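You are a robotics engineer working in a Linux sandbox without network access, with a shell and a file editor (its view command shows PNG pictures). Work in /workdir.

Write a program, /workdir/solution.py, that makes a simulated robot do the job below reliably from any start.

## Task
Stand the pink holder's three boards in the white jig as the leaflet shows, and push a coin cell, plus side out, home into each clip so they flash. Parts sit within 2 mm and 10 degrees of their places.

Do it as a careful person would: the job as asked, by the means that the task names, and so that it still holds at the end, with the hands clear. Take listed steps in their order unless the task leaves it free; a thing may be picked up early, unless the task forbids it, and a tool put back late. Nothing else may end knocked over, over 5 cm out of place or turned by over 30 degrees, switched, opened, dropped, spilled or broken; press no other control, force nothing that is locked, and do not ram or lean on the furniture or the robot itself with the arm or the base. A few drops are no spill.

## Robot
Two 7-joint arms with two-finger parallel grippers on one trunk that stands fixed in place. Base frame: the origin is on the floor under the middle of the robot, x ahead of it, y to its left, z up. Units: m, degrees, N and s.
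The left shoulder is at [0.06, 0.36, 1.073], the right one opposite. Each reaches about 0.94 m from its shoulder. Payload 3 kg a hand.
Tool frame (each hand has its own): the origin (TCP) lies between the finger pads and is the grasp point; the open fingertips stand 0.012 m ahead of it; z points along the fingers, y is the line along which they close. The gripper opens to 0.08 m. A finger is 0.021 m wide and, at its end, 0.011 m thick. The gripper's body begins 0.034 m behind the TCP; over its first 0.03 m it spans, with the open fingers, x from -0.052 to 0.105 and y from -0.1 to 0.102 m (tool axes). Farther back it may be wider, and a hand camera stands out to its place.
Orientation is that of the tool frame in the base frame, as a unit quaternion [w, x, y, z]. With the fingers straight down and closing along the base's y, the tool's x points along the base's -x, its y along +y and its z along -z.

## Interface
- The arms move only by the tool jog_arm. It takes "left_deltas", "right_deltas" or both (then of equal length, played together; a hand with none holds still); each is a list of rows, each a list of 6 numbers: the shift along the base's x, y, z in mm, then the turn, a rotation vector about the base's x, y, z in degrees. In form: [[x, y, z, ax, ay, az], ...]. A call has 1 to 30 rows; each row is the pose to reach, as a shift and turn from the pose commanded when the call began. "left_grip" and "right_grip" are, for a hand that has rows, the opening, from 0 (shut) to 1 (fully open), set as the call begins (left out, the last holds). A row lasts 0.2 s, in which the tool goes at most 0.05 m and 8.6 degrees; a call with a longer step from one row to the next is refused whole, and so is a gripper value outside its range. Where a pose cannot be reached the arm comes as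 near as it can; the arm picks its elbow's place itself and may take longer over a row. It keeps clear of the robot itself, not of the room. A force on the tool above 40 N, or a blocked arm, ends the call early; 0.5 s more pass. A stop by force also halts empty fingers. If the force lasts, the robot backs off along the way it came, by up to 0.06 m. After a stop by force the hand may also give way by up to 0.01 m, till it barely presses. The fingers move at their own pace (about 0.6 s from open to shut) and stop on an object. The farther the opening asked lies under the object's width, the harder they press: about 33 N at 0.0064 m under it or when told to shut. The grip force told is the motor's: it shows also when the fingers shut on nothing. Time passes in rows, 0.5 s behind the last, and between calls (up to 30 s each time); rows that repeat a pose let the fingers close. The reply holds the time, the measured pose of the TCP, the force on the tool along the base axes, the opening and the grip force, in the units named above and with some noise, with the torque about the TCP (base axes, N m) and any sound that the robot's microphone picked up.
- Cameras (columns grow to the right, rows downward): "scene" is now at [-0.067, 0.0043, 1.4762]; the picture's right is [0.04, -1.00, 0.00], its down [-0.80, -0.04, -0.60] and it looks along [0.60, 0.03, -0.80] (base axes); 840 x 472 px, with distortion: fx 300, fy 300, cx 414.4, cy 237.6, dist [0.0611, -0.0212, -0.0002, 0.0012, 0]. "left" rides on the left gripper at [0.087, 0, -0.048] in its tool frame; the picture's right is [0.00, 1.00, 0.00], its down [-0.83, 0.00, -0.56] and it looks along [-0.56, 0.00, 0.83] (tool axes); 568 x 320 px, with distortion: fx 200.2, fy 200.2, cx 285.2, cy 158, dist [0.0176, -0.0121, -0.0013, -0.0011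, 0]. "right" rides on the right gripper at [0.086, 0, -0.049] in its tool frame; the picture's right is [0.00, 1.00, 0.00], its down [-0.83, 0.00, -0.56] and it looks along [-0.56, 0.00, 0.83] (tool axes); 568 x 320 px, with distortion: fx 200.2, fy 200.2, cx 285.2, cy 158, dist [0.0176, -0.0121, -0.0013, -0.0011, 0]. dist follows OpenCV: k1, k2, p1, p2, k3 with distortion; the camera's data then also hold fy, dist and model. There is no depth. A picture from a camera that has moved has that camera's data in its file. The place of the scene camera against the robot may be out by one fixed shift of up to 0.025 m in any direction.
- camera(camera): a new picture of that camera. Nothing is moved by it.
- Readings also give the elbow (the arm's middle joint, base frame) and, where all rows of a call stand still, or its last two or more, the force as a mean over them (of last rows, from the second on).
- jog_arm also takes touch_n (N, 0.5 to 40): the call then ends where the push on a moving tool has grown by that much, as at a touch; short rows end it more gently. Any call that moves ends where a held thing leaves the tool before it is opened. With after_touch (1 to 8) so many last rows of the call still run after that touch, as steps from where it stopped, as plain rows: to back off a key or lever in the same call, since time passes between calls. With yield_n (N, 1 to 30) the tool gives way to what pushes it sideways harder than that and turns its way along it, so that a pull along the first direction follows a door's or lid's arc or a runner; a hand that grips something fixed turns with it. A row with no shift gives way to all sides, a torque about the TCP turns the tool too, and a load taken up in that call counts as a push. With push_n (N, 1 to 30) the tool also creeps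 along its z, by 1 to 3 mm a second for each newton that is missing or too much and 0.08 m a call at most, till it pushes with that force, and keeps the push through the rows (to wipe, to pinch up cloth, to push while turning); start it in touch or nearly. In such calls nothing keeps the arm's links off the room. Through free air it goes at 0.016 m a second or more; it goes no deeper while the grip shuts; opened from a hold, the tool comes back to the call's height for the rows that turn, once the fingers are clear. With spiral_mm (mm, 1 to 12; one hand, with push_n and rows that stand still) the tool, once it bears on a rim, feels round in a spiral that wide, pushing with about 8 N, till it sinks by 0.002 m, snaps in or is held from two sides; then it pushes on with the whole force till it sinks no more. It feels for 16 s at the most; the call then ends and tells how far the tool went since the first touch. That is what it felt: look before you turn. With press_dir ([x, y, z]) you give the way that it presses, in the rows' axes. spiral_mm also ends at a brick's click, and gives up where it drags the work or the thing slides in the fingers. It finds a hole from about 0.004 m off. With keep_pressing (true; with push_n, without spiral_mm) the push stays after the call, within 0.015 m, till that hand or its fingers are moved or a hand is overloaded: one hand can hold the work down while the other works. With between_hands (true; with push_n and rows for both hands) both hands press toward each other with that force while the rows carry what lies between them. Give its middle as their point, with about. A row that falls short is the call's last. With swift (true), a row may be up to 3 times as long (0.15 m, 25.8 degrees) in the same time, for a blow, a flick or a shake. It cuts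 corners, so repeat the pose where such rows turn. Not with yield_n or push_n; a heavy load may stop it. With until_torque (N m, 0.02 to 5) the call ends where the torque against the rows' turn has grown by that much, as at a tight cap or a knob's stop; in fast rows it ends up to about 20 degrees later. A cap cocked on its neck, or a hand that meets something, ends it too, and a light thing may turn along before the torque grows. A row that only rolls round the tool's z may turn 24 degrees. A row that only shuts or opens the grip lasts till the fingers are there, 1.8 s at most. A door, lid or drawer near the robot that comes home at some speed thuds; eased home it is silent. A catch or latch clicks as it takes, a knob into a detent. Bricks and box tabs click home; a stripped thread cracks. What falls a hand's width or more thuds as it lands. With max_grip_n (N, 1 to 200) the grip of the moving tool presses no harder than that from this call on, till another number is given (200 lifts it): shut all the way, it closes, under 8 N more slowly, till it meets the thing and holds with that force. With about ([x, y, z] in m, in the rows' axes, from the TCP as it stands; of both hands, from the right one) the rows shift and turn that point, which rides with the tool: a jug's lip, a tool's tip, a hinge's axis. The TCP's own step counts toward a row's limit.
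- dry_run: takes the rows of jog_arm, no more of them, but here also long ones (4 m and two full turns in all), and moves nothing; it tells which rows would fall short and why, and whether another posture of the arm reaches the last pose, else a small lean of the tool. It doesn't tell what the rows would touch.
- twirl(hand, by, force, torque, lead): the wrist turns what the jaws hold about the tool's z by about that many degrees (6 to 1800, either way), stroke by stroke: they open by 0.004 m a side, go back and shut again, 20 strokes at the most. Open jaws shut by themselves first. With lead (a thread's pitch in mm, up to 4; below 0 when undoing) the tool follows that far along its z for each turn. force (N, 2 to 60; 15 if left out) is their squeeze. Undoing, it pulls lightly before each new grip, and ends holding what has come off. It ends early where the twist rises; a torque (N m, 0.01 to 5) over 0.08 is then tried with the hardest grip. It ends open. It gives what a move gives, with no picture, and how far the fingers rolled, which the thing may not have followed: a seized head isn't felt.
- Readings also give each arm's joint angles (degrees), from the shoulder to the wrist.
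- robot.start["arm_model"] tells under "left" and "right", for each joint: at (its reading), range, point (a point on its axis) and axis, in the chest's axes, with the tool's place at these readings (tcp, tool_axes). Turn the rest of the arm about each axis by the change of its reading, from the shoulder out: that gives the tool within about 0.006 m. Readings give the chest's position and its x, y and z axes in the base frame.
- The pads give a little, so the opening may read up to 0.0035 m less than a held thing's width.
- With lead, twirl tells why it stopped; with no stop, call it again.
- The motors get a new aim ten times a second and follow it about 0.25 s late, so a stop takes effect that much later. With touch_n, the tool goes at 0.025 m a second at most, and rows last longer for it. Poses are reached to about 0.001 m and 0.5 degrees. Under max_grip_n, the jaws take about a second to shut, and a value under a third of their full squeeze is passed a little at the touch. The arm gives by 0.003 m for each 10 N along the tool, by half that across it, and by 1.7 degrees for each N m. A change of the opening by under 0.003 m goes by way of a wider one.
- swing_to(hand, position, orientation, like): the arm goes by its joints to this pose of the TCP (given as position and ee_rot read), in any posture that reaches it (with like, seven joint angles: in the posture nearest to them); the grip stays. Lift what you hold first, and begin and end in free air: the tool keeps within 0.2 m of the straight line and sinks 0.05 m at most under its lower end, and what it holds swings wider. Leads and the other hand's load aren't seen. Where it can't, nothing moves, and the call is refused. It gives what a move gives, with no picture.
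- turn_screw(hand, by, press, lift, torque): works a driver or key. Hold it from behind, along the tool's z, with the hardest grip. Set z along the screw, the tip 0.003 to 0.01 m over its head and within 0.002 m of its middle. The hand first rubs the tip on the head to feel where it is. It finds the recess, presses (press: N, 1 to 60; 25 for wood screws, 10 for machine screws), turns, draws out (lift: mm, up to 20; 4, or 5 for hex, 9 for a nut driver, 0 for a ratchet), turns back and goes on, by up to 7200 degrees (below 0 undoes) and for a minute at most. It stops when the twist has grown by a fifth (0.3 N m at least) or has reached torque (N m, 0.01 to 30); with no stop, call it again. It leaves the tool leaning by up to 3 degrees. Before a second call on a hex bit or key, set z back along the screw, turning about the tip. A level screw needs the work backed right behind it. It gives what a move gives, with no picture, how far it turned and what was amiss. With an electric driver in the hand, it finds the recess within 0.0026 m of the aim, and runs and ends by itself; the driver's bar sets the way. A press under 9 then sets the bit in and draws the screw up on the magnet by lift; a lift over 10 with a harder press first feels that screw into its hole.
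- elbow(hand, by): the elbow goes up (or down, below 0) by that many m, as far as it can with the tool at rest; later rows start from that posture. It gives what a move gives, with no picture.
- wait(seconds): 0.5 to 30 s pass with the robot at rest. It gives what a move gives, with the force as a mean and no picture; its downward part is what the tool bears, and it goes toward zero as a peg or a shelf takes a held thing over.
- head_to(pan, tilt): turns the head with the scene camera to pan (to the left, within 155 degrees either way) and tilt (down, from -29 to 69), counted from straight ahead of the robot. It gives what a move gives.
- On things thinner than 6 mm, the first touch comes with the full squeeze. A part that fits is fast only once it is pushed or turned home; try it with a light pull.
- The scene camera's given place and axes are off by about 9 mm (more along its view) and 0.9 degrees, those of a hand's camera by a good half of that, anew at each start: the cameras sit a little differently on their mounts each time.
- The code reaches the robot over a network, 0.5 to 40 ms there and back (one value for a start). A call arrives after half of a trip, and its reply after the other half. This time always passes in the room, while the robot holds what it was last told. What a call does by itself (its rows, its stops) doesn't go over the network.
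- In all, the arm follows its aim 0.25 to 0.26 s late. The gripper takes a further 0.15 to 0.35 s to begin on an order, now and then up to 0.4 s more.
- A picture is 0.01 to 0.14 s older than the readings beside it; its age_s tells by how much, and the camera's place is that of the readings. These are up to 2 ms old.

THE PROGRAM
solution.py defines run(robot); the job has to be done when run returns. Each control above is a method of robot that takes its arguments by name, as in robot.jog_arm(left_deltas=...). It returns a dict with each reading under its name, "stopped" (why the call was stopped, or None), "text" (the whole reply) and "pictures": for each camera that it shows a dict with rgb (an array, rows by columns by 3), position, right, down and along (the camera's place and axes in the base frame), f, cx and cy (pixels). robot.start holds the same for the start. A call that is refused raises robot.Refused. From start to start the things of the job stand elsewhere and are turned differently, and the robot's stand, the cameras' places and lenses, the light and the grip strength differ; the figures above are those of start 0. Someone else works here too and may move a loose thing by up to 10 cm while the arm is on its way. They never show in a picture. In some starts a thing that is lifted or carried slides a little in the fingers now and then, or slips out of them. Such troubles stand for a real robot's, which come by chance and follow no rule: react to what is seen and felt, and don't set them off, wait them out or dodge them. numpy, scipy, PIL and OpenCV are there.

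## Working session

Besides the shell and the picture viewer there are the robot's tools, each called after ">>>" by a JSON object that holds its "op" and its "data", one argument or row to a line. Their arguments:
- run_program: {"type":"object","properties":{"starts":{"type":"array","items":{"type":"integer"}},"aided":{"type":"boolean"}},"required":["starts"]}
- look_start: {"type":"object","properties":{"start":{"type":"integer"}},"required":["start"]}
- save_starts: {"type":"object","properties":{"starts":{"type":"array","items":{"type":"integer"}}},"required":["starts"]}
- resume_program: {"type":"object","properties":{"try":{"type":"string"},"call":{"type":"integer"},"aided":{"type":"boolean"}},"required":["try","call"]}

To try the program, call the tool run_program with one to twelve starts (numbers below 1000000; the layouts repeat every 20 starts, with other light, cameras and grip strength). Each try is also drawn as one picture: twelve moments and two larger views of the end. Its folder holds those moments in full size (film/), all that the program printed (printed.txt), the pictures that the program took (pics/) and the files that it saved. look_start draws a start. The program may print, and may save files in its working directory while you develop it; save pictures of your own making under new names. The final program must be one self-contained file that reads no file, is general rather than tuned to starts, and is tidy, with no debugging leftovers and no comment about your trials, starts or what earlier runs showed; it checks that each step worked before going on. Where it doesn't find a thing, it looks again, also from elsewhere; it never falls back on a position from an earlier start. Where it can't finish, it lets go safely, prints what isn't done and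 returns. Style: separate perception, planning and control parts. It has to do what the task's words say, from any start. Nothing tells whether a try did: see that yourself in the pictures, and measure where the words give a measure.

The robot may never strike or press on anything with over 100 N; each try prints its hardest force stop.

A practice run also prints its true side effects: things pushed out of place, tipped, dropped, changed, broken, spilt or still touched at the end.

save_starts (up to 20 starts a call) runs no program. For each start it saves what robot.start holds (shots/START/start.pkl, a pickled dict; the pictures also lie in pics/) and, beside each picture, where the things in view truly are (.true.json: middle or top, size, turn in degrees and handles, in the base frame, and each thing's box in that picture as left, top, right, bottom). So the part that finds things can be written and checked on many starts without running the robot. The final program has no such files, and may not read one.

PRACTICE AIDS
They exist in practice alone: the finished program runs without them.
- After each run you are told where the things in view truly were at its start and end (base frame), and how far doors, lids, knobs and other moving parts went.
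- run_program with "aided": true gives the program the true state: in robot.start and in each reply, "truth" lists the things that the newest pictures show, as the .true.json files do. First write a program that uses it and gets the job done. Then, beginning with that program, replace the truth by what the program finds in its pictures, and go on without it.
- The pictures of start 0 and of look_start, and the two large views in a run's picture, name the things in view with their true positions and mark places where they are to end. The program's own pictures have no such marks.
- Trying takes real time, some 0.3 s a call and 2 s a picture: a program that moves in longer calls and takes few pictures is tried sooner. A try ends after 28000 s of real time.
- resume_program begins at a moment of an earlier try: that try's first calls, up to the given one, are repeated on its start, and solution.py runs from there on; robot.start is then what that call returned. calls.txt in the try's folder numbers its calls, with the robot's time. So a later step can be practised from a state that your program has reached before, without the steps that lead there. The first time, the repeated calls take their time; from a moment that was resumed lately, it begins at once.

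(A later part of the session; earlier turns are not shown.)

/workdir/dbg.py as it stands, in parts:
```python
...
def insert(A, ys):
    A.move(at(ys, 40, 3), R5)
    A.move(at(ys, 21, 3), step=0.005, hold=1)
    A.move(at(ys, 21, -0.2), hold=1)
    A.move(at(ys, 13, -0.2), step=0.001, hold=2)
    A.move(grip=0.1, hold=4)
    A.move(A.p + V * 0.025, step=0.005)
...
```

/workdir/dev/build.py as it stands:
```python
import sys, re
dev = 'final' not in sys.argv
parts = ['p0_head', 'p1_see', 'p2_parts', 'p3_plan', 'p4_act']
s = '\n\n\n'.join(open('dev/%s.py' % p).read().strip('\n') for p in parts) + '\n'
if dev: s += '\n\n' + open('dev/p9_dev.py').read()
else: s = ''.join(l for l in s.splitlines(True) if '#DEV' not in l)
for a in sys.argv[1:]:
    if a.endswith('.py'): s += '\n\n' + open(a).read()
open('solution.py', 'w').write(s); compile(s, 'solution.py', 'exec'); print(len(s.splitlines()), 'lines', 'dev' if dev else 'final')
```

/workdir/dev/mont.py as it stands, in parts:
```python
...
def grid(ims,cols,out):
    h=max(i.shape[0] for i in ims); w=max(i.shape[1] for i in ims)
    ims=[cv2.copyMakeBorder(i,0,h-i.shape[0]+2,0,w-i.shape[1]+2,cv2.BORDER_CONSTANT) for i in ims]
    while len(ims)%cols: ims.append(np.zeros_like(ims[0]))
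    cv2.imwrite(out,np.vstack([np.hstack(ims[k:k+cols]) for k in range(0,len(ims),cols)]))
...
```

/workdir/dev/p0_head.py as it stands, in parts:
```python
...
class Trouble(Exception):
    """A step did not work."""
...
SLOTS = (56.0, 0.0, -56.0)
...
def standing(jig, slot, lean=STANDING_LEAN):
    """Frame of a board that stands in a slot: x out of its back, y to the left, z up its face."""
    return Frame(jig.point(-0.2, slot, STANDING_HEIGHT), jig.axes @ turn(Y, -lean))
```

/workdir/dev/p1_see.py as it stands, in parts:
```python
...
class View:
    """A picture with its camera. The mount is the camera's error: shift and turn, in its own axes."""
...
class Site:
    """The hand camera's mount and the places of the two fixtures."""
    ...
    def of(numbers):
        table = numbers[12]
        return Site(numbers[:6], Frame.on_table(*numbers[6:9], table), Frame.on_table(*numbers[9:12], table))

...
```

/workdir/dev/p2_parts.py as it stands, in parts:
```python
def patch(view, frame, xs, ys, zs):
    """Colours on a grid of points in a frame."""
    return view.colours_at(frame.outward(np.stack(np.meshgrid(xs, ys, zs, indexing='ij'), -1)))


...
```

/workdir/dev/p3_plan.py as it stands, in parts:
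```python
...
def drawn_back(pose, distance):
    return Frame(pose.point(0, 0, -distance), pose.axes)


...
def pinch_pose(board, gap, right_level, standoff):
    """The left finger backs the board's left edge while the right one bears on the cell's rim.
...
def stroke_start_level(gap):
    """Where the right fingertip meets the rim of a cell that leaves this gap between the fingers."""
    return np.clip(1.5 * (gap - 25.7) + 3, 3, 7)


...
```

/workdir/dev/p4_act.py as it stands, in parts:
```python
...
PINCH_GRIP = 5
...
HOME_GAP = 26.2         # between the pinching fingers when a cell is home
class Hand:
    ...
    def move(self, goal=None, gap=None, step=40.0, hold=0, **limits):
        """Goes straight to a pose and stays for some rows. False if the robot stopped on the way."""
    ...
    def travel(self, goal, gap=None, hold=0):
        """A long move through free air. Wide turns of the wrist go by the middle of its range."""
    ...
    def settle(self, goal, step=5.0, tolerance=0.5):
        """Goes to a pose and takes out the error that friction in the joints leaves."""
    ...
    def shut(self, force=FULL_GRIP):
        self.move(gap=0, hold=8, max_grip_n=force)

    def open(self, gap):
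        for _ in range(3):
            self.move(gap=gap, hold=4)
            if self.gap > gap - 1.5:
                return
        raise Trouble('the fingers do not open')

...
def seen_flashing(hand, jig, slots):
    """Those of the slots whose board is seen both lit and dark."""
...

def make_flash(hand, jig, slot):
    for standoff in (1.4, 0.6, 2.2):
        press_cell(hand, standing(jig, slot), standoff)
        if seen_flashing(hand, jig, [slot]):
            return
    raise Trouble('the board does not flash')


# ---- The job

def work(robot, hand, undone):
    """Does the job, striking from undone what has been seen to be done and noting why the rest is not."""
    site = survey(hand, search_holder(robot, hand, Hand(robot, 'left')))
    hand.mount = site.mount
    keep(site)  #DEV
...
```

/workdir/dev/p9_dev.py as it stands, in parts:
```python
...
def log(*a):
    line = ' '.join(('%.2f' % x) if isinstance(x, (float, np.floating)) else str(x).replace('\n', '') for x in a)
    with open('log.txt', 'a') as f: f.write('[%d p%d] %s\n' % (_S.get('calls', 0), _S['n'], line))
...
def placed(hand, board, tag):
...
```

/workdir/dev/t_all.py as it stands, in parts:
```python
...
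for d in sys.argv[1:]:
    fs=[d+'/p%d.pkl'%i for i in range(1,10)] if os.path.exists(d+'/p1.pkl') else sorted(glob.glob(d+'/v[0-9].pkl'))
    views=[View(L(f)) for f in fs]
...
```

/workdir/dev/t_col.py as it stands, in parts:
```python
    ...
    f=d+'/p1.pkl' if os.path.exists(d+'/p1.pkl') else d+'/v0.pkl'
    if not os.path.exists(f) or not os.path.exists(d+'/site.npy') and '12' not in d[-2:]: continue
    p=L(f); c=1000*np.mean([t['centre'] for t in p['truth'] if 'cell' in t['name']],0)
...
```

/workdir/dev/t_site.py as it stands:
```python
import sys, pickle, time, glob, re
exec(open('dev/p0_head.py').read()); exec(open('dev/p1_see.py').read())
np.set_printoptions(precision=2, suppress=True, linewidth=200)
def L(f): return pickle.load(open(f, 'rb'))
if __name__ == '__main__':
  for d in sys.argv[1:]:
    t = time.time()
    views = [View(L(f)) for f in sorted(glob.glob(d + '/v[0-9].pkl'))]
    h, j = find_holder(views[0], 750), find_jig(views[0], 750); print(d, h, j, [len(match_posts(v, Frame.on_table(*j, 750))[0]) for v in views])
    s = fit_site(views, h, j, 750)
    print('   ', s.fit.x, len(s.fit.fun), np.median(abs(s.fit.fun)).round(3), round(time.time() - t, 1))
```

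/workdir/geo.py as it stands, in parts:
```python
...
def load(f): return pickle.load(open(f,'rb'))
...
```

```bash
cd /workdir && ls runs/051_start20 | head -100 | tr '\n' ' '; echo; cat dev/t_stood.py; cat dev/mont.py; cat dev/lib.py | head -80; cat runs/051_start20/printed.txt; tail -5 runs/051_start20/calls.txt
```

```text
calls.txt film film.png log.txt p1.pkl p10.pkl p11.pkl p12.pkl p13.pkl p14.pkl p15.pkl p16.pkl p17.pkl p18.pkl p19.pkl p2.pkl p20.pkl p21.pkl p22.pkl p23.pkl p24.pkl p25.pkl p26.pkl p27.pkl p28.pkl p29.pkl p3.pkl p30.pkl p31.pkl p32.pkl p33.pkl p34.pkl p35.pkl p36.pkl p37.pkl p38.pkl p39.pkl p4.pkl p40.pkl p41.pkl p42.pkl p43.pkl p44.pkl p45.pkl p46.pkl p47.pkl p48.pkl p49.pkl p5.pkl p50.pkl p51.pkl p52.pkl p53.pkl p54.pkl p55.pkl p56.pkl p6.pkl p7.pkl p8.pkl p9.pkl pics printed.txt site.npy solution.py 
exec(open('dev/t_site.py').read().split("if __name__")[0])
exec(open('dev/p2_parts.py').read())
def log(t,a,b): print('%.1f %.2f'%(a,b),end=' ')
for st in (13,14,15,16,17,18,21,22,23):
    d='runs/050_start%d/'%st; s=Site.of(np.load(d+'site.npy'))
    ns=[int(re.search(r'p(\d+)\]',l).group(1)) for l in open(d+'log.txt') if 'stood' in l]
    for n,y in ((ns[0],56),(ns[1],0),(ns[2],-56),(ns[1],-56),(ns[2],0)):
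        print(is_seated(View(L(d+'p%d.pkl'%n),s.mount),standing(s.jig,y)),end=' | ')
    print()
import sys, cv2, numpy as np, pickle
def rgb(f):
    if f.endswith('.pkl'): return pickle.load(open(f,'rb'))['rgb'][:,:,::-1].copy()
    return cv2.imread(f)
def grid(ims,cols,out):
    h=max(i.shape[0] for i in ims); w=max(i.shape[1] for i in ims)
    ims=[cv2.copyMakeBorder(i,0,h-i.shape[0]+2,0,w-i.shape[1]+2,cv2.BORDER_CONSTANT) for i in ims]
    while len(ims)%cols: ims.append(np.zeros_like(ims[0]))
    cv2.imwrite(out,np.vstack([np.hstack(ims[k:k+cols]) for k in range(0,len(ims),cols)]))
def zoom(im,box,s,flip=False):
    a=im[box[1]:box[3],box[0]:box[2]]
    if flip: a=a[::-1,::-1]
    return cv2.resize(a,None,fx=s,fy=s,interpolation=cv2.INTER_CUBIC)
import numpy as np, pickle
from scipy.spatial.transform import Rotation as Rot
np.set_printoptions(precision=1, suppress=True, linewidth=200)
DOWN = np.diag([-1.0, 1.0, -1.0])
def rz(a): return Rot.from_euler('z', a, degrees=True).as_matrix()
def ry(a): return Rot.from_euler('y', a, degrees=True).as_matrix()
def rx(a): return Rot.from_euler('x', a, degrees=True).as_matrix()
class Hand:
    def __init__(self, robot, side):
        self.robot, self.side, self.last = robot, side, robot.start
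        self.p, self.R = self.pos, self.rot
    @property
    def pos(self): return 1000 * np.array(self.last[self.side + '_position'], float)
    @property
    def rot(self):
        w, x, y, z = self.last[self.side + '_ee_rot']; return Rot.from_quat([x, y, z, w]).as_matrix()
    @property
    def gap(self): return 1000 * self.last[self.side + '_finger_gap']
    @property
    def force(self): return np.array(self.last.get(self.side + '_mean force', self.last[self.side + '_ft_force']), float)
    def move(self, p=None, R=None, gap=None, step=40, hold=0, **kw):
        p = self.p if p is None else np.array(p, float)
        R = self.R if R is None else R
        while True:
            d = p - self.p
            rv = Rot.from_matrix(R @ self.R.T).as_rotvec(degrees=True)
            n = max(1, int(np.ceil(max(np.linalg.norm(d) / step, np.linalg.norm(rv) / 8.0))))
            m = min(n, 30 - hold)
            rows = [(np.r_[d, rv] * (i + 1) / n).tolist() for i in range(m)]
            a = {self.side + '_deltas': rows + [rows[-1]] * hold}
            if gap is not None: a[self.side + '_grip'] = gap / 80
            self.last = self.robot.jog_arm(**a, **kw)
            ex = [x for x in self.last['text'].split('\n') if not x.startswith(('left', 'right', 'chest', 'head', 'time', 'stops')) and 'as much as was asked' not in x]
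            if ex: print('   !!', ex)
            if self.last['stopped']:
                self.p, self.R = self.pos, self.rot; return False
            self.p = self.p + d * m / n
            self.R = Rot.from_rotvec(rv * m / n, degrees=True).as_matrix() @ self.R
            if m == n: return True
    def settle(self, p, R=None, tol=0.5, **kw):
        p = np.array(p, float)
        self.move(p, R, hold=1, **kw)
        for k in range(4):
            e = self.pos - p
            if np.abs(e).max() < tol: break
            self.p = self.p + 0.55 * e
            self.move(p, hold=1)
    def err(self): return np.r_[self.pos - self.p, Rot.from_matrix(self.rot @ self.R.T).as_rotvec(degrees=True)]
    def pic(self, name):
        r = self.robot.camera(camera=self.side); pic = r['pictures'][self.side]
        pic['tcp'] = self.pos; pic['R'] = self.rot; pic['gap'] = self.gap; pic['truth'] = r.get('truth')
        pickle.dump(pic, open(name + '.pkl', 'wb')); return r.get('truth', [])
    def inhand(self, name):
        T = [t for t in self.pic(name) if t['name'] in ('flasher board', 'fresh coin cell')]
        t = min(T, key=lambda t: np.linalg.norm(1000 * np.array(t['centre']) - self.pos))
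        print('  ', name, 'in hand', self.rot.T @ (1000 * np.array(t['centre']) - self.pos), t['yaw'], t['tilt'], round(1000 * (t['foot_top_z'][1] - t['foot_top_z'][0])), 'gap %.1f' % self.gap, 'err', self.err())
R90 = rz(90) @ DOWN
T5 = ry(-5); U = np.array([0, -1., 0]); V = T5 @ [0, 0, 1.]; N = T5 @ [-1., 0, 0]; R5 = T5 @ R90
_a = np.radians(47); D = U * np.cos(_a) + V * np.sin(_a); E = -U * np.sin(_a) + V * np.cos(_a); BB = np.array([D, E, N]); UVN = np.array([U, V, N])
Z = np.array([0, 0, 1.])
def cellc(C, s, e=0.0, off=0.0): return C + 0.4 * U + D * s + E * e + N * (2.05 + off)
def pinch_pose(C, R, g, vl, bias, nr=2.0):
    tx, ty, tz = R.T
    base = C + U * (-16.5 + bias) + V * vl - ty * g / 2 - tz * 11.8
    corner = base - ty * g / 2 - tx * 10.5 + tz * 11.8
    return base + tx * (nr - (corner - C) @ N) / (tx @ N)
def one(A, C, name):
    out = []
    for t in A.pic(name):
        c = np.array(t['centre']) * 1000
        if np.linalg.norm(c - C) < 25:
            if t['name'] == 'fresh coin cell': out.append(('c', np.round(BB @ (c - cellc(C, 0)), 1).tolist(), t['tilt']))
            if t['name'] == 'flasher board': out.append(('b', np.round(UVN @ (c - C), 1).tolist(), t['tilt']))
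    return out
Done: three boards stand in the jig and flash.
260 434.2 s jog_arm
261 434.2 s camera
262 435.6 s jog_arm
263 435.6 s camera
264 437.3 s jog_arm
```

```bash
cd /workdir && cat dev/t_site.py | head -12 && cat > dev/t_home.py <<'E'
exec(open('dev/t_site.py').read().split("if __name__")[0])
exec(open('dev/p2_parts.py').read())
import sys; sys.path.insert(0,'dev'); from mont import grid
ims=[]
for d in sys.argv[1:]:
    s=Site.of(np.load(d+'/site.npy'))
    n=max(int(re.search(r'p(\d+)\.pkl',f).group(1)) for f in glob.glob(d+'/p*.pkl'))
    for k,y in zip((n-2,n-1,n),SLOTS):
        v=View(L(d+'/p%d.pkl'%k),s.mount)
        im=patch(v,standing(s.jig,y),-4.5,np.arange(20,-20,-0.125),np.arange(15,-13,-0.125))[0].transpose(1,0,2)
        im=np.clip(im*200/np.percentile(im,97),0,255).astype(np.uint8)[:,:,::-1].copy()
        cv2.putText(im,d[5:],(2,12),0,0.4,(0,0,255))
        ims.append(im)
grid(ims,6,'tmp/home.png')
E
python - <<'E'
import glob
print(open('/workdir/dev/t_site.py').read()[:300])
E
python dev/t_home.py runs/051_start12 runs/051_start19 runs/051_start20 runs/051_start22 runs/051_start24 runs/051_start25
```

```text
import sys, pickle, time, glob, re
exec(open('dev/p0_head.py').read()); exec(open('dev/p1_see.py').read())
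np.set_printoptions(precision=2, suppress=True, linewidth=200)
def L(f): return pickle.load(open(f, 'rb'))
if __name__ == '__main__':
  for d in sys.argv[1:]:
    t = time.time()
    views = [View(L(f)) for f in sorted(glob.glob(d + '/v[0-9].pkl'))]
    h, j = find_holder(views[0], 750), find_jig(views[0], 750); print(d, h, j, [len(match_posts(v, Frame.on_table(*j, 750))[0]) for v in views])
    s = fit_site(views, h, j, 750)
    print('   ', s.fit.x, len(s.fit.fun), np.median(abs(s.fit.fun)).round(3), round(time.time() - t, 1))
import sys, pickle, time, glob, re
exec(open('dev/p0_head.py').read()); exec(open('dev/p1_see.py').read())
np.set_printoptions(precision=2, suppress=True, linewidth=200)
def L(f): return pickle.load(open(f, 'rb'))
if __name__ == '__main__':
  for d in sys.argv[1:]:
    t = time.time()
    views = [V
```

View /workdir/tmp/home.png

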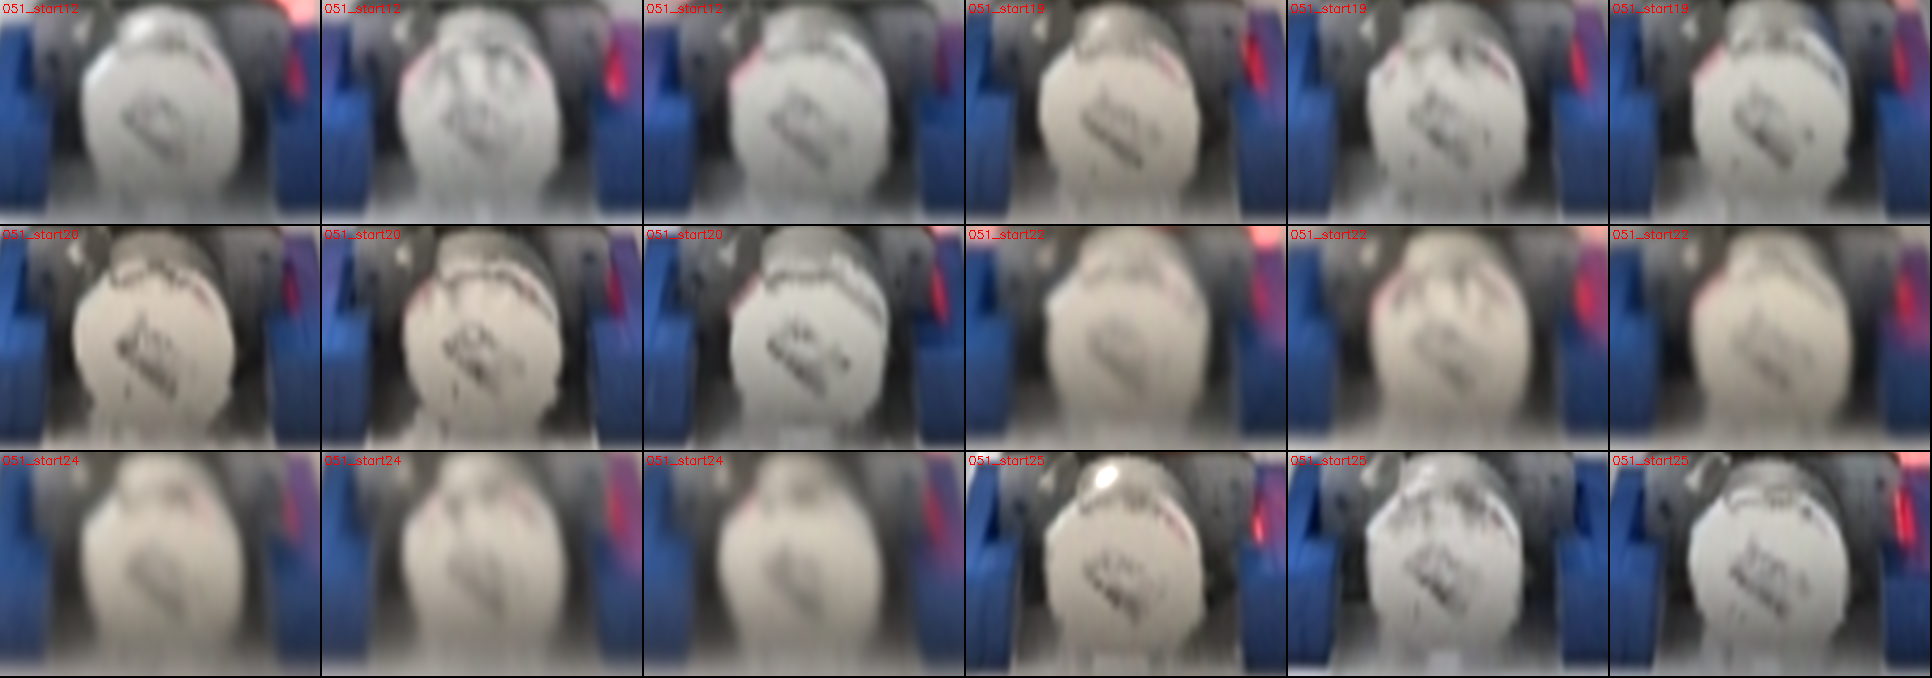

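```bash
cd /workdir && for s in 13 14 15 16 17 18 21 22 23; do echo == $s; grep -E ' (stroke|home|stopped) |!!' runs/050_start$s/log.txt | awk '/stroke/{a=a" "$4"/"$5} /stopped/{a=a" STOP"} /home/{print a, $0; a=""}' | sed 's/\[[0-9]* p[0-9]*\] home//' | cut -c1-200; done; tail -12 runs/050_start13/log.txt; diff <(sed -n '/^def press_cell/,/^def seen_fl/p' runs/050_start13/solution.py) <(sed -n '/^def press_cell/,/^def seen_fl/p' solution.py)
```

```text
== 13
 29.90/29.90 29.30/29.20 26.80/26.60 24.10/24.50  [('board', [-1.5, 0.3, -0.4], 95), (' cell', [-0.7, 0.3, 0.4], 95)]
 29.50/29.50 28.80/28.20 26.60/26.50 25.20/26.10  [('board', [-1.5, 0.3, -0.4], 95), (' cell', [-0.7, 0.3, 0.5], 95)]
 29.90/30.30 29.80/29.20 28.10/27.00 25.30/26.00  [('board', [-1.5, 0.3, -0.4], 95), (' cell', [-1.4, 1.0, 0.5], 95)]
== 14
 30.20/29.70 29.80/29.50 28.90/28.30 26.30/26.20 25.60/26.10  [('board', [-1.8, 0.1, -0.1], 95), (' cell', [-1.1, 1.1, 0.8], 95)]
 31.00/29.60 29.60/29.40 27.90/27.50 25.40/26.20  [('board', [-1.9, 0.1, -0.1], 95), (' cell', [-1.1, 1.1, 0.8], 95)]
 30.20/30.20 29.50/29.40 27.80/28.00 25.20/26.40  [('board', [-2.0, 0.1, -0.1], 95), (' cell', [-1.1, 1.1, 0.9], 95)]
== 15
 31.00/30.40 29.90/29.70 28.90/28.60 27.40/27.40 24.90/26.00  [('board', [-1.4, -0.2, -0.1], 95), (' cell', [-0.8, 0.9, 0.3], 95)]
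 29.90/29.60 29.20/29.00 26.90/26.70 25.40/26.70 23.80/26.10  [('board', [-1.4, -0.2, -0.1], 95), (' cell', [-0.8, 0.9, 0.3], 95)]
 30.30/30.00 29.40/29.20 STOP STOP 27.70/27.50 25.40/26.10  [('board', [-1.4, 0.8, -0.1], 95), (' cell', [-0.8, 0.9, 0.3], 95)]
== 16
 29.90/30.00 29.10/28.70 28.00/27.90 26.80/26.90 25.40/26.30  [('board', [-2.2, -0.1, -0.2], 95), (' cell', [-0.2, 1.5, 1.0], 95)]
 29.80/29.60 29.40/29.00 27.30/27.20 25.10/25.80  [('board', [-2.1, -0.1, -0.2], 95), (' cell', [-1.0, 0.8, 1.0], 95)]
 29.80/29.30 28.10/27.50 25.60/26.00  [('board', [-2.0, 0.9, -0.2], 95), (' cell', [-1.0, 0.8, 0.9], 95)]
== 17
 31.70/31.30 30.10/29.80 29.80/29.50 29.00/28.30 26.70/26.50 25.70/26.00  [('board', [-2.2, 0.1, 0.1], 95), (' cell', [-0.9, 1.3, 1.2], 95)]
 31.70/30.60 29.30/28.90 28.20/27.40 26.10/26.20  [('board', [-2.2, 0.1, 0.1], 95), (' cell', [0.5, 1.2, 1.0], 95)]
 31.80/31.20 29.70/29.20 28.30/28.00 26.10/26.60  [('board', [-2.1, 0.1, 0.1], 95), (' cell', [0.5, 1.2, 0.9], 95)]
== 18
 30.40/30.40 28.80/28.70 27.10/27.00 25.30/26.60  [('board', [-1.2, 0.2, -0.0], 95), (' cell', [-0.3, 1.9, 0.1], 95)]
 30.50/30.40 30.30/29.40 29.50/28.90 27.80/27.90 25.50/26.50  [('board', [-1.3, 0.2, -0.0], 95), (' cell', [-0.3, 1.9, 0.2], 95)]
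 30.50/30.40 30.30/29.90 29.20/29.00 28.70/27.80 27.10/27.10 25.00/26.20  [('board', [-1.4, 0.2, -0.0], 95), (' cell', [-1.1, 1.2, 0.3], 95)]
== 21
 29.90/29.70 28.20/27.90 25.80/26.20  [('board', [-1.7, 0.0, -0.4], 95), (' cell', [-0.5, 1.5, 0.5], 95)]
 29.90/29.50 28.60/28.70 25.90/26.30  [('board', [-1.8, 0.0, -0.4], 95), (' cell', [0.2, 0.8, 0.6], 95)]
 30.10/29.80 29.30/28.60 26.30/26.40 24.80/24.90  [('board', [-1.9, 0.0, -0.4], 91), (' cell', [-1.3, 0.8, -0.2], 91)]
== 22
 29.30/28.90 27.50/27.70 24.10/26.20  [('board', [-1.4, 0.9, -0.1], 95), (' cell', [-0.9, 0.9, 0.4], 95)]
 30.00/29.70 28.60/28.50 STOP STOP 22.30/21.60  [('board', [-1.4, 0.9, -0.1], 95), (' cell', [-0.9, 0.9, 0.4], 95)]
 29.50/28.90 27.80/27.70 26.40/25.80 25.50/26.20  [('board', [-1.4, -0.1, -0.1], 95), (' cell', [-0.9, 0.9, 0.4], 95)]
== 23
 29.80/29.10 27.70/27.30 STOP STOP 23.50/20.70  [('board', [-2.1, 0.1, -0.3], 95), (' cell', [-1.2, 1.0, 1.0], 95)]
 30.30/29.80 29.20/28.90 27.90/27.50 25.10/26.10  [('board', [-2.1, 0.1, -0.3], 95), (' cell', [-1.2, 1.0, 1.0], 95)]
 29.90/30.10 29.00/28.80 26.40/26.20 25.10/26.00  [('board', [-2.1, 0.1, -0.3], 95), (' cell', [-0.5, 0.2, 1.0], 95)]
[191 p42] plus 25.00 -1 0.34
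[198 p43] grip  cell [-0.4 -0.  15.1] -90.00 89 20 gap 2.00
[200 p44] lift  cell [-0.7 -0.2 17.1] -90.00 90 20 gap 2.00
[207 p45] over  cell [ 0.   0.4 17.6] -90.00 98 20 gap 2.00
[209 p45] in [-0.35  0.23  0.47] [-0.92 -1.03  2.16]
[214 p46] rest [('board', [-1.5, 1.3, -0.4], 95), (' cell', [9.2, -0.1, -0.1], 96)]
[219 p46] stroke 29.90 30.30 [-0.26  2.27  8.33]
[226 p46] stroke 29.80 29.20 [ 2.21 -0.31  7.13]
[230 p46] stroke 28.10 27.00 [-1.37 -0.71  7.5 ]
[234 p46] stroke 25.30 26.00 [ 0.62 -1.52 11.3 ]
[237 p47] home [('board', [-1.5, 0.3, -0.4], 95), (' cell', [-1.4, 1.0, 0.5], 95)]
[242 p49] lamps [[158.25 101.95] [132.68  60.72] [141.02  38.53]]
1,4c1,7
< def press_cell(hand, board):
<     standoff = 1.4
<     start = pinch_pose(board, 31, 7, standoff)
<     hand.travel(drawn_back(start, 35), gap=43)
---
> def press_cell(hand, board, standoff):
>     """Works the cell home in strokes: pinch it against the board, then roll the finger down its rim.
> 
>     The gap between the fingers tells how far the cell still stands out.
>     """
>     gap = 31.0
>     hand.travel(drawn_back(pinch_pose(board, gap, stroke_start_level(gap), standoff), 35), gap=43)
6d8
<     hand.settle(start)
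8,10c10,14
<         hand.move(gap=0, hold=8, max_grip_n=5)
<         shut = hand.gap
<         hand.move(pinch_pose(board, shut - 1.5, -0.5, standoff), step=0.5, hold=2)
---
>         hand.settle(pinch_pose(board, gap, stroke_start_level(gap), standoff), tolerance=0.7)
>         hand.shut(PINCH_GRIP)
>         pinched = hand.gap
>         if pinched > HOME_GAP - 1:
>             hand.move(pinch_pose(board, pinched - 1.5, -0.5, standoff), step=0.5, hold=2)
12,14c16,18
<         log('stroke', shut, gap, hand.force)  #DEV
<         hand.move(gap=gap + 7, hold=3)
<         if shut < 26.2 and gap < 26.6:
---
>         log('stroke', pinched, gap, hand.force)  #DEV
>         hand.open(max(gap, HOME_GAP) + 7)
>         if pinched < HOME_GAP and gap < HOME_GAP + 0.4:
16,17c20
<         hand.settle(pinch_pose(board, gap, np.clip(1.5 * (gap - 25.7) + 3, 3, 7), standoff), tolerance=0.7)
<     hand.move(drawn_back(hand.aim, 40), step=10)
---
>     hand.carry(drawn_back(hand.aim, 40), step=10)
21,95c24
< def flashing(hand, jig, slots):
<     """Which of the boards are seen both lit and dark."""
<     hand.travel(lamp_check_pose(jig), gap=OPEN, hold=2)
<     levels = []
<     for _ in range(10):
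<         view = hand.look()
<         levels.append([lamp_red(view, standing(jig, slot)) for slot in slots])
<         blinks = np.max(levels, 0) > 1.4 * np.min(levels, 0)
<         if blinks.all():
<             break
<         hand.move()
<     log('lamps', np.array(levels).T)  #DEV
<     return blinks
< 
< 
< def run(robot):
<     robot = spy(robot)  #DEV
<     rough = search_holder(robot)
<     idle, hand = Hand(robot, 'left'), Hand(robot, 'right')
<     idle.move(Frame(np.array([420, rough.origin[1] + 500, 1080]), idle.aim.axes))
<     hand.move(tool(rough, (60, -60, 280)))
<     site = survey(hand, rough)
<     hand.mount = site.mount
<     keep(site)  #DEV
<     for pocket, slot in zip(BOARD_POCKETS, SLOTS):
<         stand_board(hand, site, pocket, slot)
<     for k, (pocket, slot) in enumerate(zip(CELL_POCKETS, SLOTS)):
<         board = standing(site.jig, slot)
<         feed_cell(hand, site, pocket, board)
<         press_cell(hand, board)
<         ok = flashing(hand, site.jig, SLOTS[:k + 1])
<     print(ok)
<     hand.travel(tool(site.holder, (30, 0, 200), yaw=90))
< 
< 
< import pickle
< np.set_printoptions(precision=2, suppress=True, linewidth=200)
< _S = {'n': 0, 'log': None, 'robot': None}
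< def log(*a):
<     line = ' '.join(('%.2f' % x) if isinstance(x, (float, np.floating)) else str(x).replace('\n', '') for x in a)
<     with open('log.txt', 'a') as f: f.write('[%d p%d] %s\n' % (_S.get('calls', 0), _S['n'], line))
< class spy:
<     def __init__(self, robot): self.r = robot; self.start = robot.start; _S['robot'] = self; self.last = robot.start; self.truth = []
<     def camera(self, camera):
<         r = self.r.camera(camera=camera); _S['calls'] = _S.get('calls', 0) + 1
<         pic = dict(r['pictures'][camera]); self.truth = pic['truth'] = r.get('truth', [])
<         for k in ('right_position', 'right_ee_rot', 'right_finger_gap'): pic[k] = self.last.get(k)
<         _S['n'] += 1; pickle.dump(pic, open('p%d.pkl' % _S['n'], 'wb')); return r
<     def __getattr__(self, name):
<         def call(**k):
<             self.last = getattr(self.r, name)(**k); _S['calls'] = _S.get('calls', 0) + 1
<             ex = [x for x in self.last['text'].split('\n') if x and not x.startswith(('left', 'right', 'chest', 'head', 'time', 'stops')) and 'as much as was asked' not in x]
<             if ex: log('!!', ex)
<             return self.last
<         if name == 'Refused': return self.r.Refused
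<         return call
< def keep(site):
<     np.save('site.npy', site.fit.x); log('site', site.fit.x)
< def _parts():
<     return [t for t in _S['robot'].truth or [] if t['name'] in ('flasher board', 'fresh coin cell')]
< def inhand(hand, tag):
<     if 'truth' not in _S['robot'].start: return log(tag, 'gap', hand.gap)
<     hand.look(); T = _parts(); P = hand.pose
<     if not T: return log(tag, 'nothing', hand.gap)
<     t = min(T, key=lambda t: np.linalg.norm(1000 * np.array(t['centre']) - P.origin))
<     log(tag, t['name'][-5:], P.inward(1000 * np.array(t['centre'])).round(1), t['yaw'], t['tilt'], round(1000 * (t['foot_top_z'][1] - t['foot_top_z'][0])), 'gap', hand.gap)
< def placed(hand, board, tag):
<     if 'truth' not in _S['robot'].start: return
<     hand.look(); out = []
<     for t in _parts():
<         c = board.inward(1000 * np.array(t['centre']))
<         if np.linalg.norm(c) < 28:
<             if 'cell' in t['name']: c = c - CELL_HOME; c = np.array([c @ CLIP_MOUTH, c @ np.cross(CLIP_MOUTH, X), -c[0]])
<             out.append((t['name'][-5:], c.round(1).tolist(), t['tilt']))
<     log(tag, out)
---
> def seen_flashing(hand, jig, slots):
```

```bash
cd /workdir && for s in 15 22 23; do echo == $s; grep -B2 -A4 -E 'stopped' runs/050_start$s/log.txt | cut -c1-260; done; grep -h stopped runs/051*/log.txt | cut -c1-200
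```

```text
== 15
[206 p47] stroke 30.30 30.00 [-1.4  -0.26  8.45]
[210 p47] stroke 29.40 29.20 [-3.3  -0.52  7.91]
[211 p47] !! ['stopped in row 3 (right hand): the force on the tool passed its limit at 40 N (the readings are from after the stop); the commanded pose is now the measured one']
[211 p47] stopped stopped in row 3 (right hand): the force on the tool passed its limit at 40 N (the readings are from after the stop); the commanded pose is now the measured one [-0.72 -0.55  1.93]
[214 p47] stroke 27.70 27.50 [-1.71 -0.39  9.23]
[220 p47] stroke 25.40 26.10 [-1.9  -2.77  8.63]
[223 p48] home [('board', [-1.4, 0.8, -0.1], 95), (' cell', [-0.8, 0.9, 0.3], 95)]
[228 p50] lamps [[100.05 144.95] [ 68.23 139.66] [ 41.51 148.24]]
== 22
[172 p40] stroke 30.00 29.70 [-1.06  2.15  6.98]
[178 p40] stroke 28.60 28.50 [1.04 2.33 5.61]
[184 p40] !! ['stopped in row 10 (right hand): the held thing left the tool; the commanded pose is now the measured one']
[184 p40] stopped stopped in row 10 (right hand): the held thing left the tool; the commanded pose is now the measured one [-3.35 -3.51 18.03]
[184 p40] stroke 22.30 21.60 [-3.35 -3.51 18.03]
[187 p41] home [('board', [-1.4, 0.9, -0.1], 95), (' cell', [-0.9, 0.9, 0.4], 95)]
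[192 p43] lamps [[113.22  60.83] [116.84  46.27]]
[195 p44] plus 25.00 -1 0.26
== 23
[113 p31] stroke 29.80 29.10 [-1.2  -0.27  7.1 ]
[118 p31] stroke 27.70 27.30 [-1.31 -0.2   7.71]
[122 p31] !! ['stopped in row 8 (right hand): the held thing left the tool; the commanded pose is now the measured one']
[122 p31] stopped stopped in row 8 (right hand): the held thing left the tool; the commanded pose is now the measured one [-3.72 -6.23 16.75]
[122 p31] stroke 23.50 20.70 [-3.72 -6.23 16.75]
[125 p32] home [('board', [-2.1, 0.1, -0.3], 95), (' cell', [-1.2, 1.0, 1.0], 95)]
[130 p34] lamps [[136.54  74.19]]
[133 p35] plus 70.00 -1 0.25
```

```bash
cd /workdir && python - <<'E'
s=open('dev/p4_act.py').read()
a=s.index('def press_cell'); b=s.index('def seen_flashing')
s=s[:a]+'''def stroke(hand, board, gap, standoff):
    """Pinches cell and board together and rolls the finger down the cell's rim.

    Gives the gap that is left between the fingers, or None if the finger had no purchase on the rim.
    """
    hand.settle(pinch_pose(board, gap, stroke_start_level(gap), standoff), tolerance=0.7)
    hand.shut(PINCH_GRIP)
    pinched, left = hand.gap, None
    if pinched > HOME_GAP - 2.4:
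        hand.move(pinch_pose(board, pinched - 1.5, -0.5, standoff), step=0.5, hold=2)
        left = hand.gap
    log('stroke', pinched, hand.gap, hand.force)  #DEV
    hand.open(max(hand.gap, HOME_GAP) + 7)
    return left


def press_cell(hand, board, standoff):
    """Works the cell in till two strokes have found it home."""
    gap, strokes_at_home = 31.0, 0
    hand.travel(drawn_back(pinch_pose(board, gap, stroke_start_level(gap), standoff), 35), gap=43)
    placed(hand, board, 'rest')  #DEV
    try:
        for _ in range(12):
            left = stroke(hand, board, gap, standoff)
            gap = max(left or 0, HOME_GAP - 0.5)
            strokes_at_home += left is not None and left < HOME_GAP + 0.5
            if strokes_at_home == 2:
                return
        raise Trouble('it does not go home')
    finally:
        hand.move(drawn_back(hand.aim, 40), step=10)
        placed(hand, board, 'home')  #DEV


'''+s[b:]
a=s.index('def make_flash'); b=s.index('# ---- The job')
s=s[:a]+'''def make_flash(hand, jig, slot):
    problem = Trouble('the board does not flash')
    for standoff in (1.4, 0.6, 2.2):
        try:
            press_cell(hand, standing(jig, slot), standoff)
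            if seen_flashing(hand, jig, [slot]):
                return
        except Trouble as trouble:
            log('mishap', trouble)  #DEV
            problem = trouble
    raise problem


'''+s[b:]
open('dev/p4_act.py','w').write(s)
E
python dev/build.py; python - <<'E'
import glob,re,numpy as np
for f in sorted(glob.glob('/workdir/runs/0[45][0189]_*/log.txt')):
    out=[]
    for l in open(f):
        m=re.search(r'\] (grip|over) +(board|cell) \[(.*?)\]',l)
        if m:
            v=np.array(m.group(3).split(),float)
            if m.group(1)=='grip': g=v
            elif abs(v-g).max()>1.3: out.append((m.group(2),(v-g).round(1).tolist()))
    if out: print(f.split('/')[-2],out)
E
```

```text
939 lines dev
050_start13 [('cell', [0.4, 0.4, 2.5])]
050_start16 [('cell', [-0.6, -0.6, 2.7])]
050_start23 [('cell', [-0.3, -0.4, 1.8])]
051_start25 [('board', [-0.4, -1.6, -0.2])]
```

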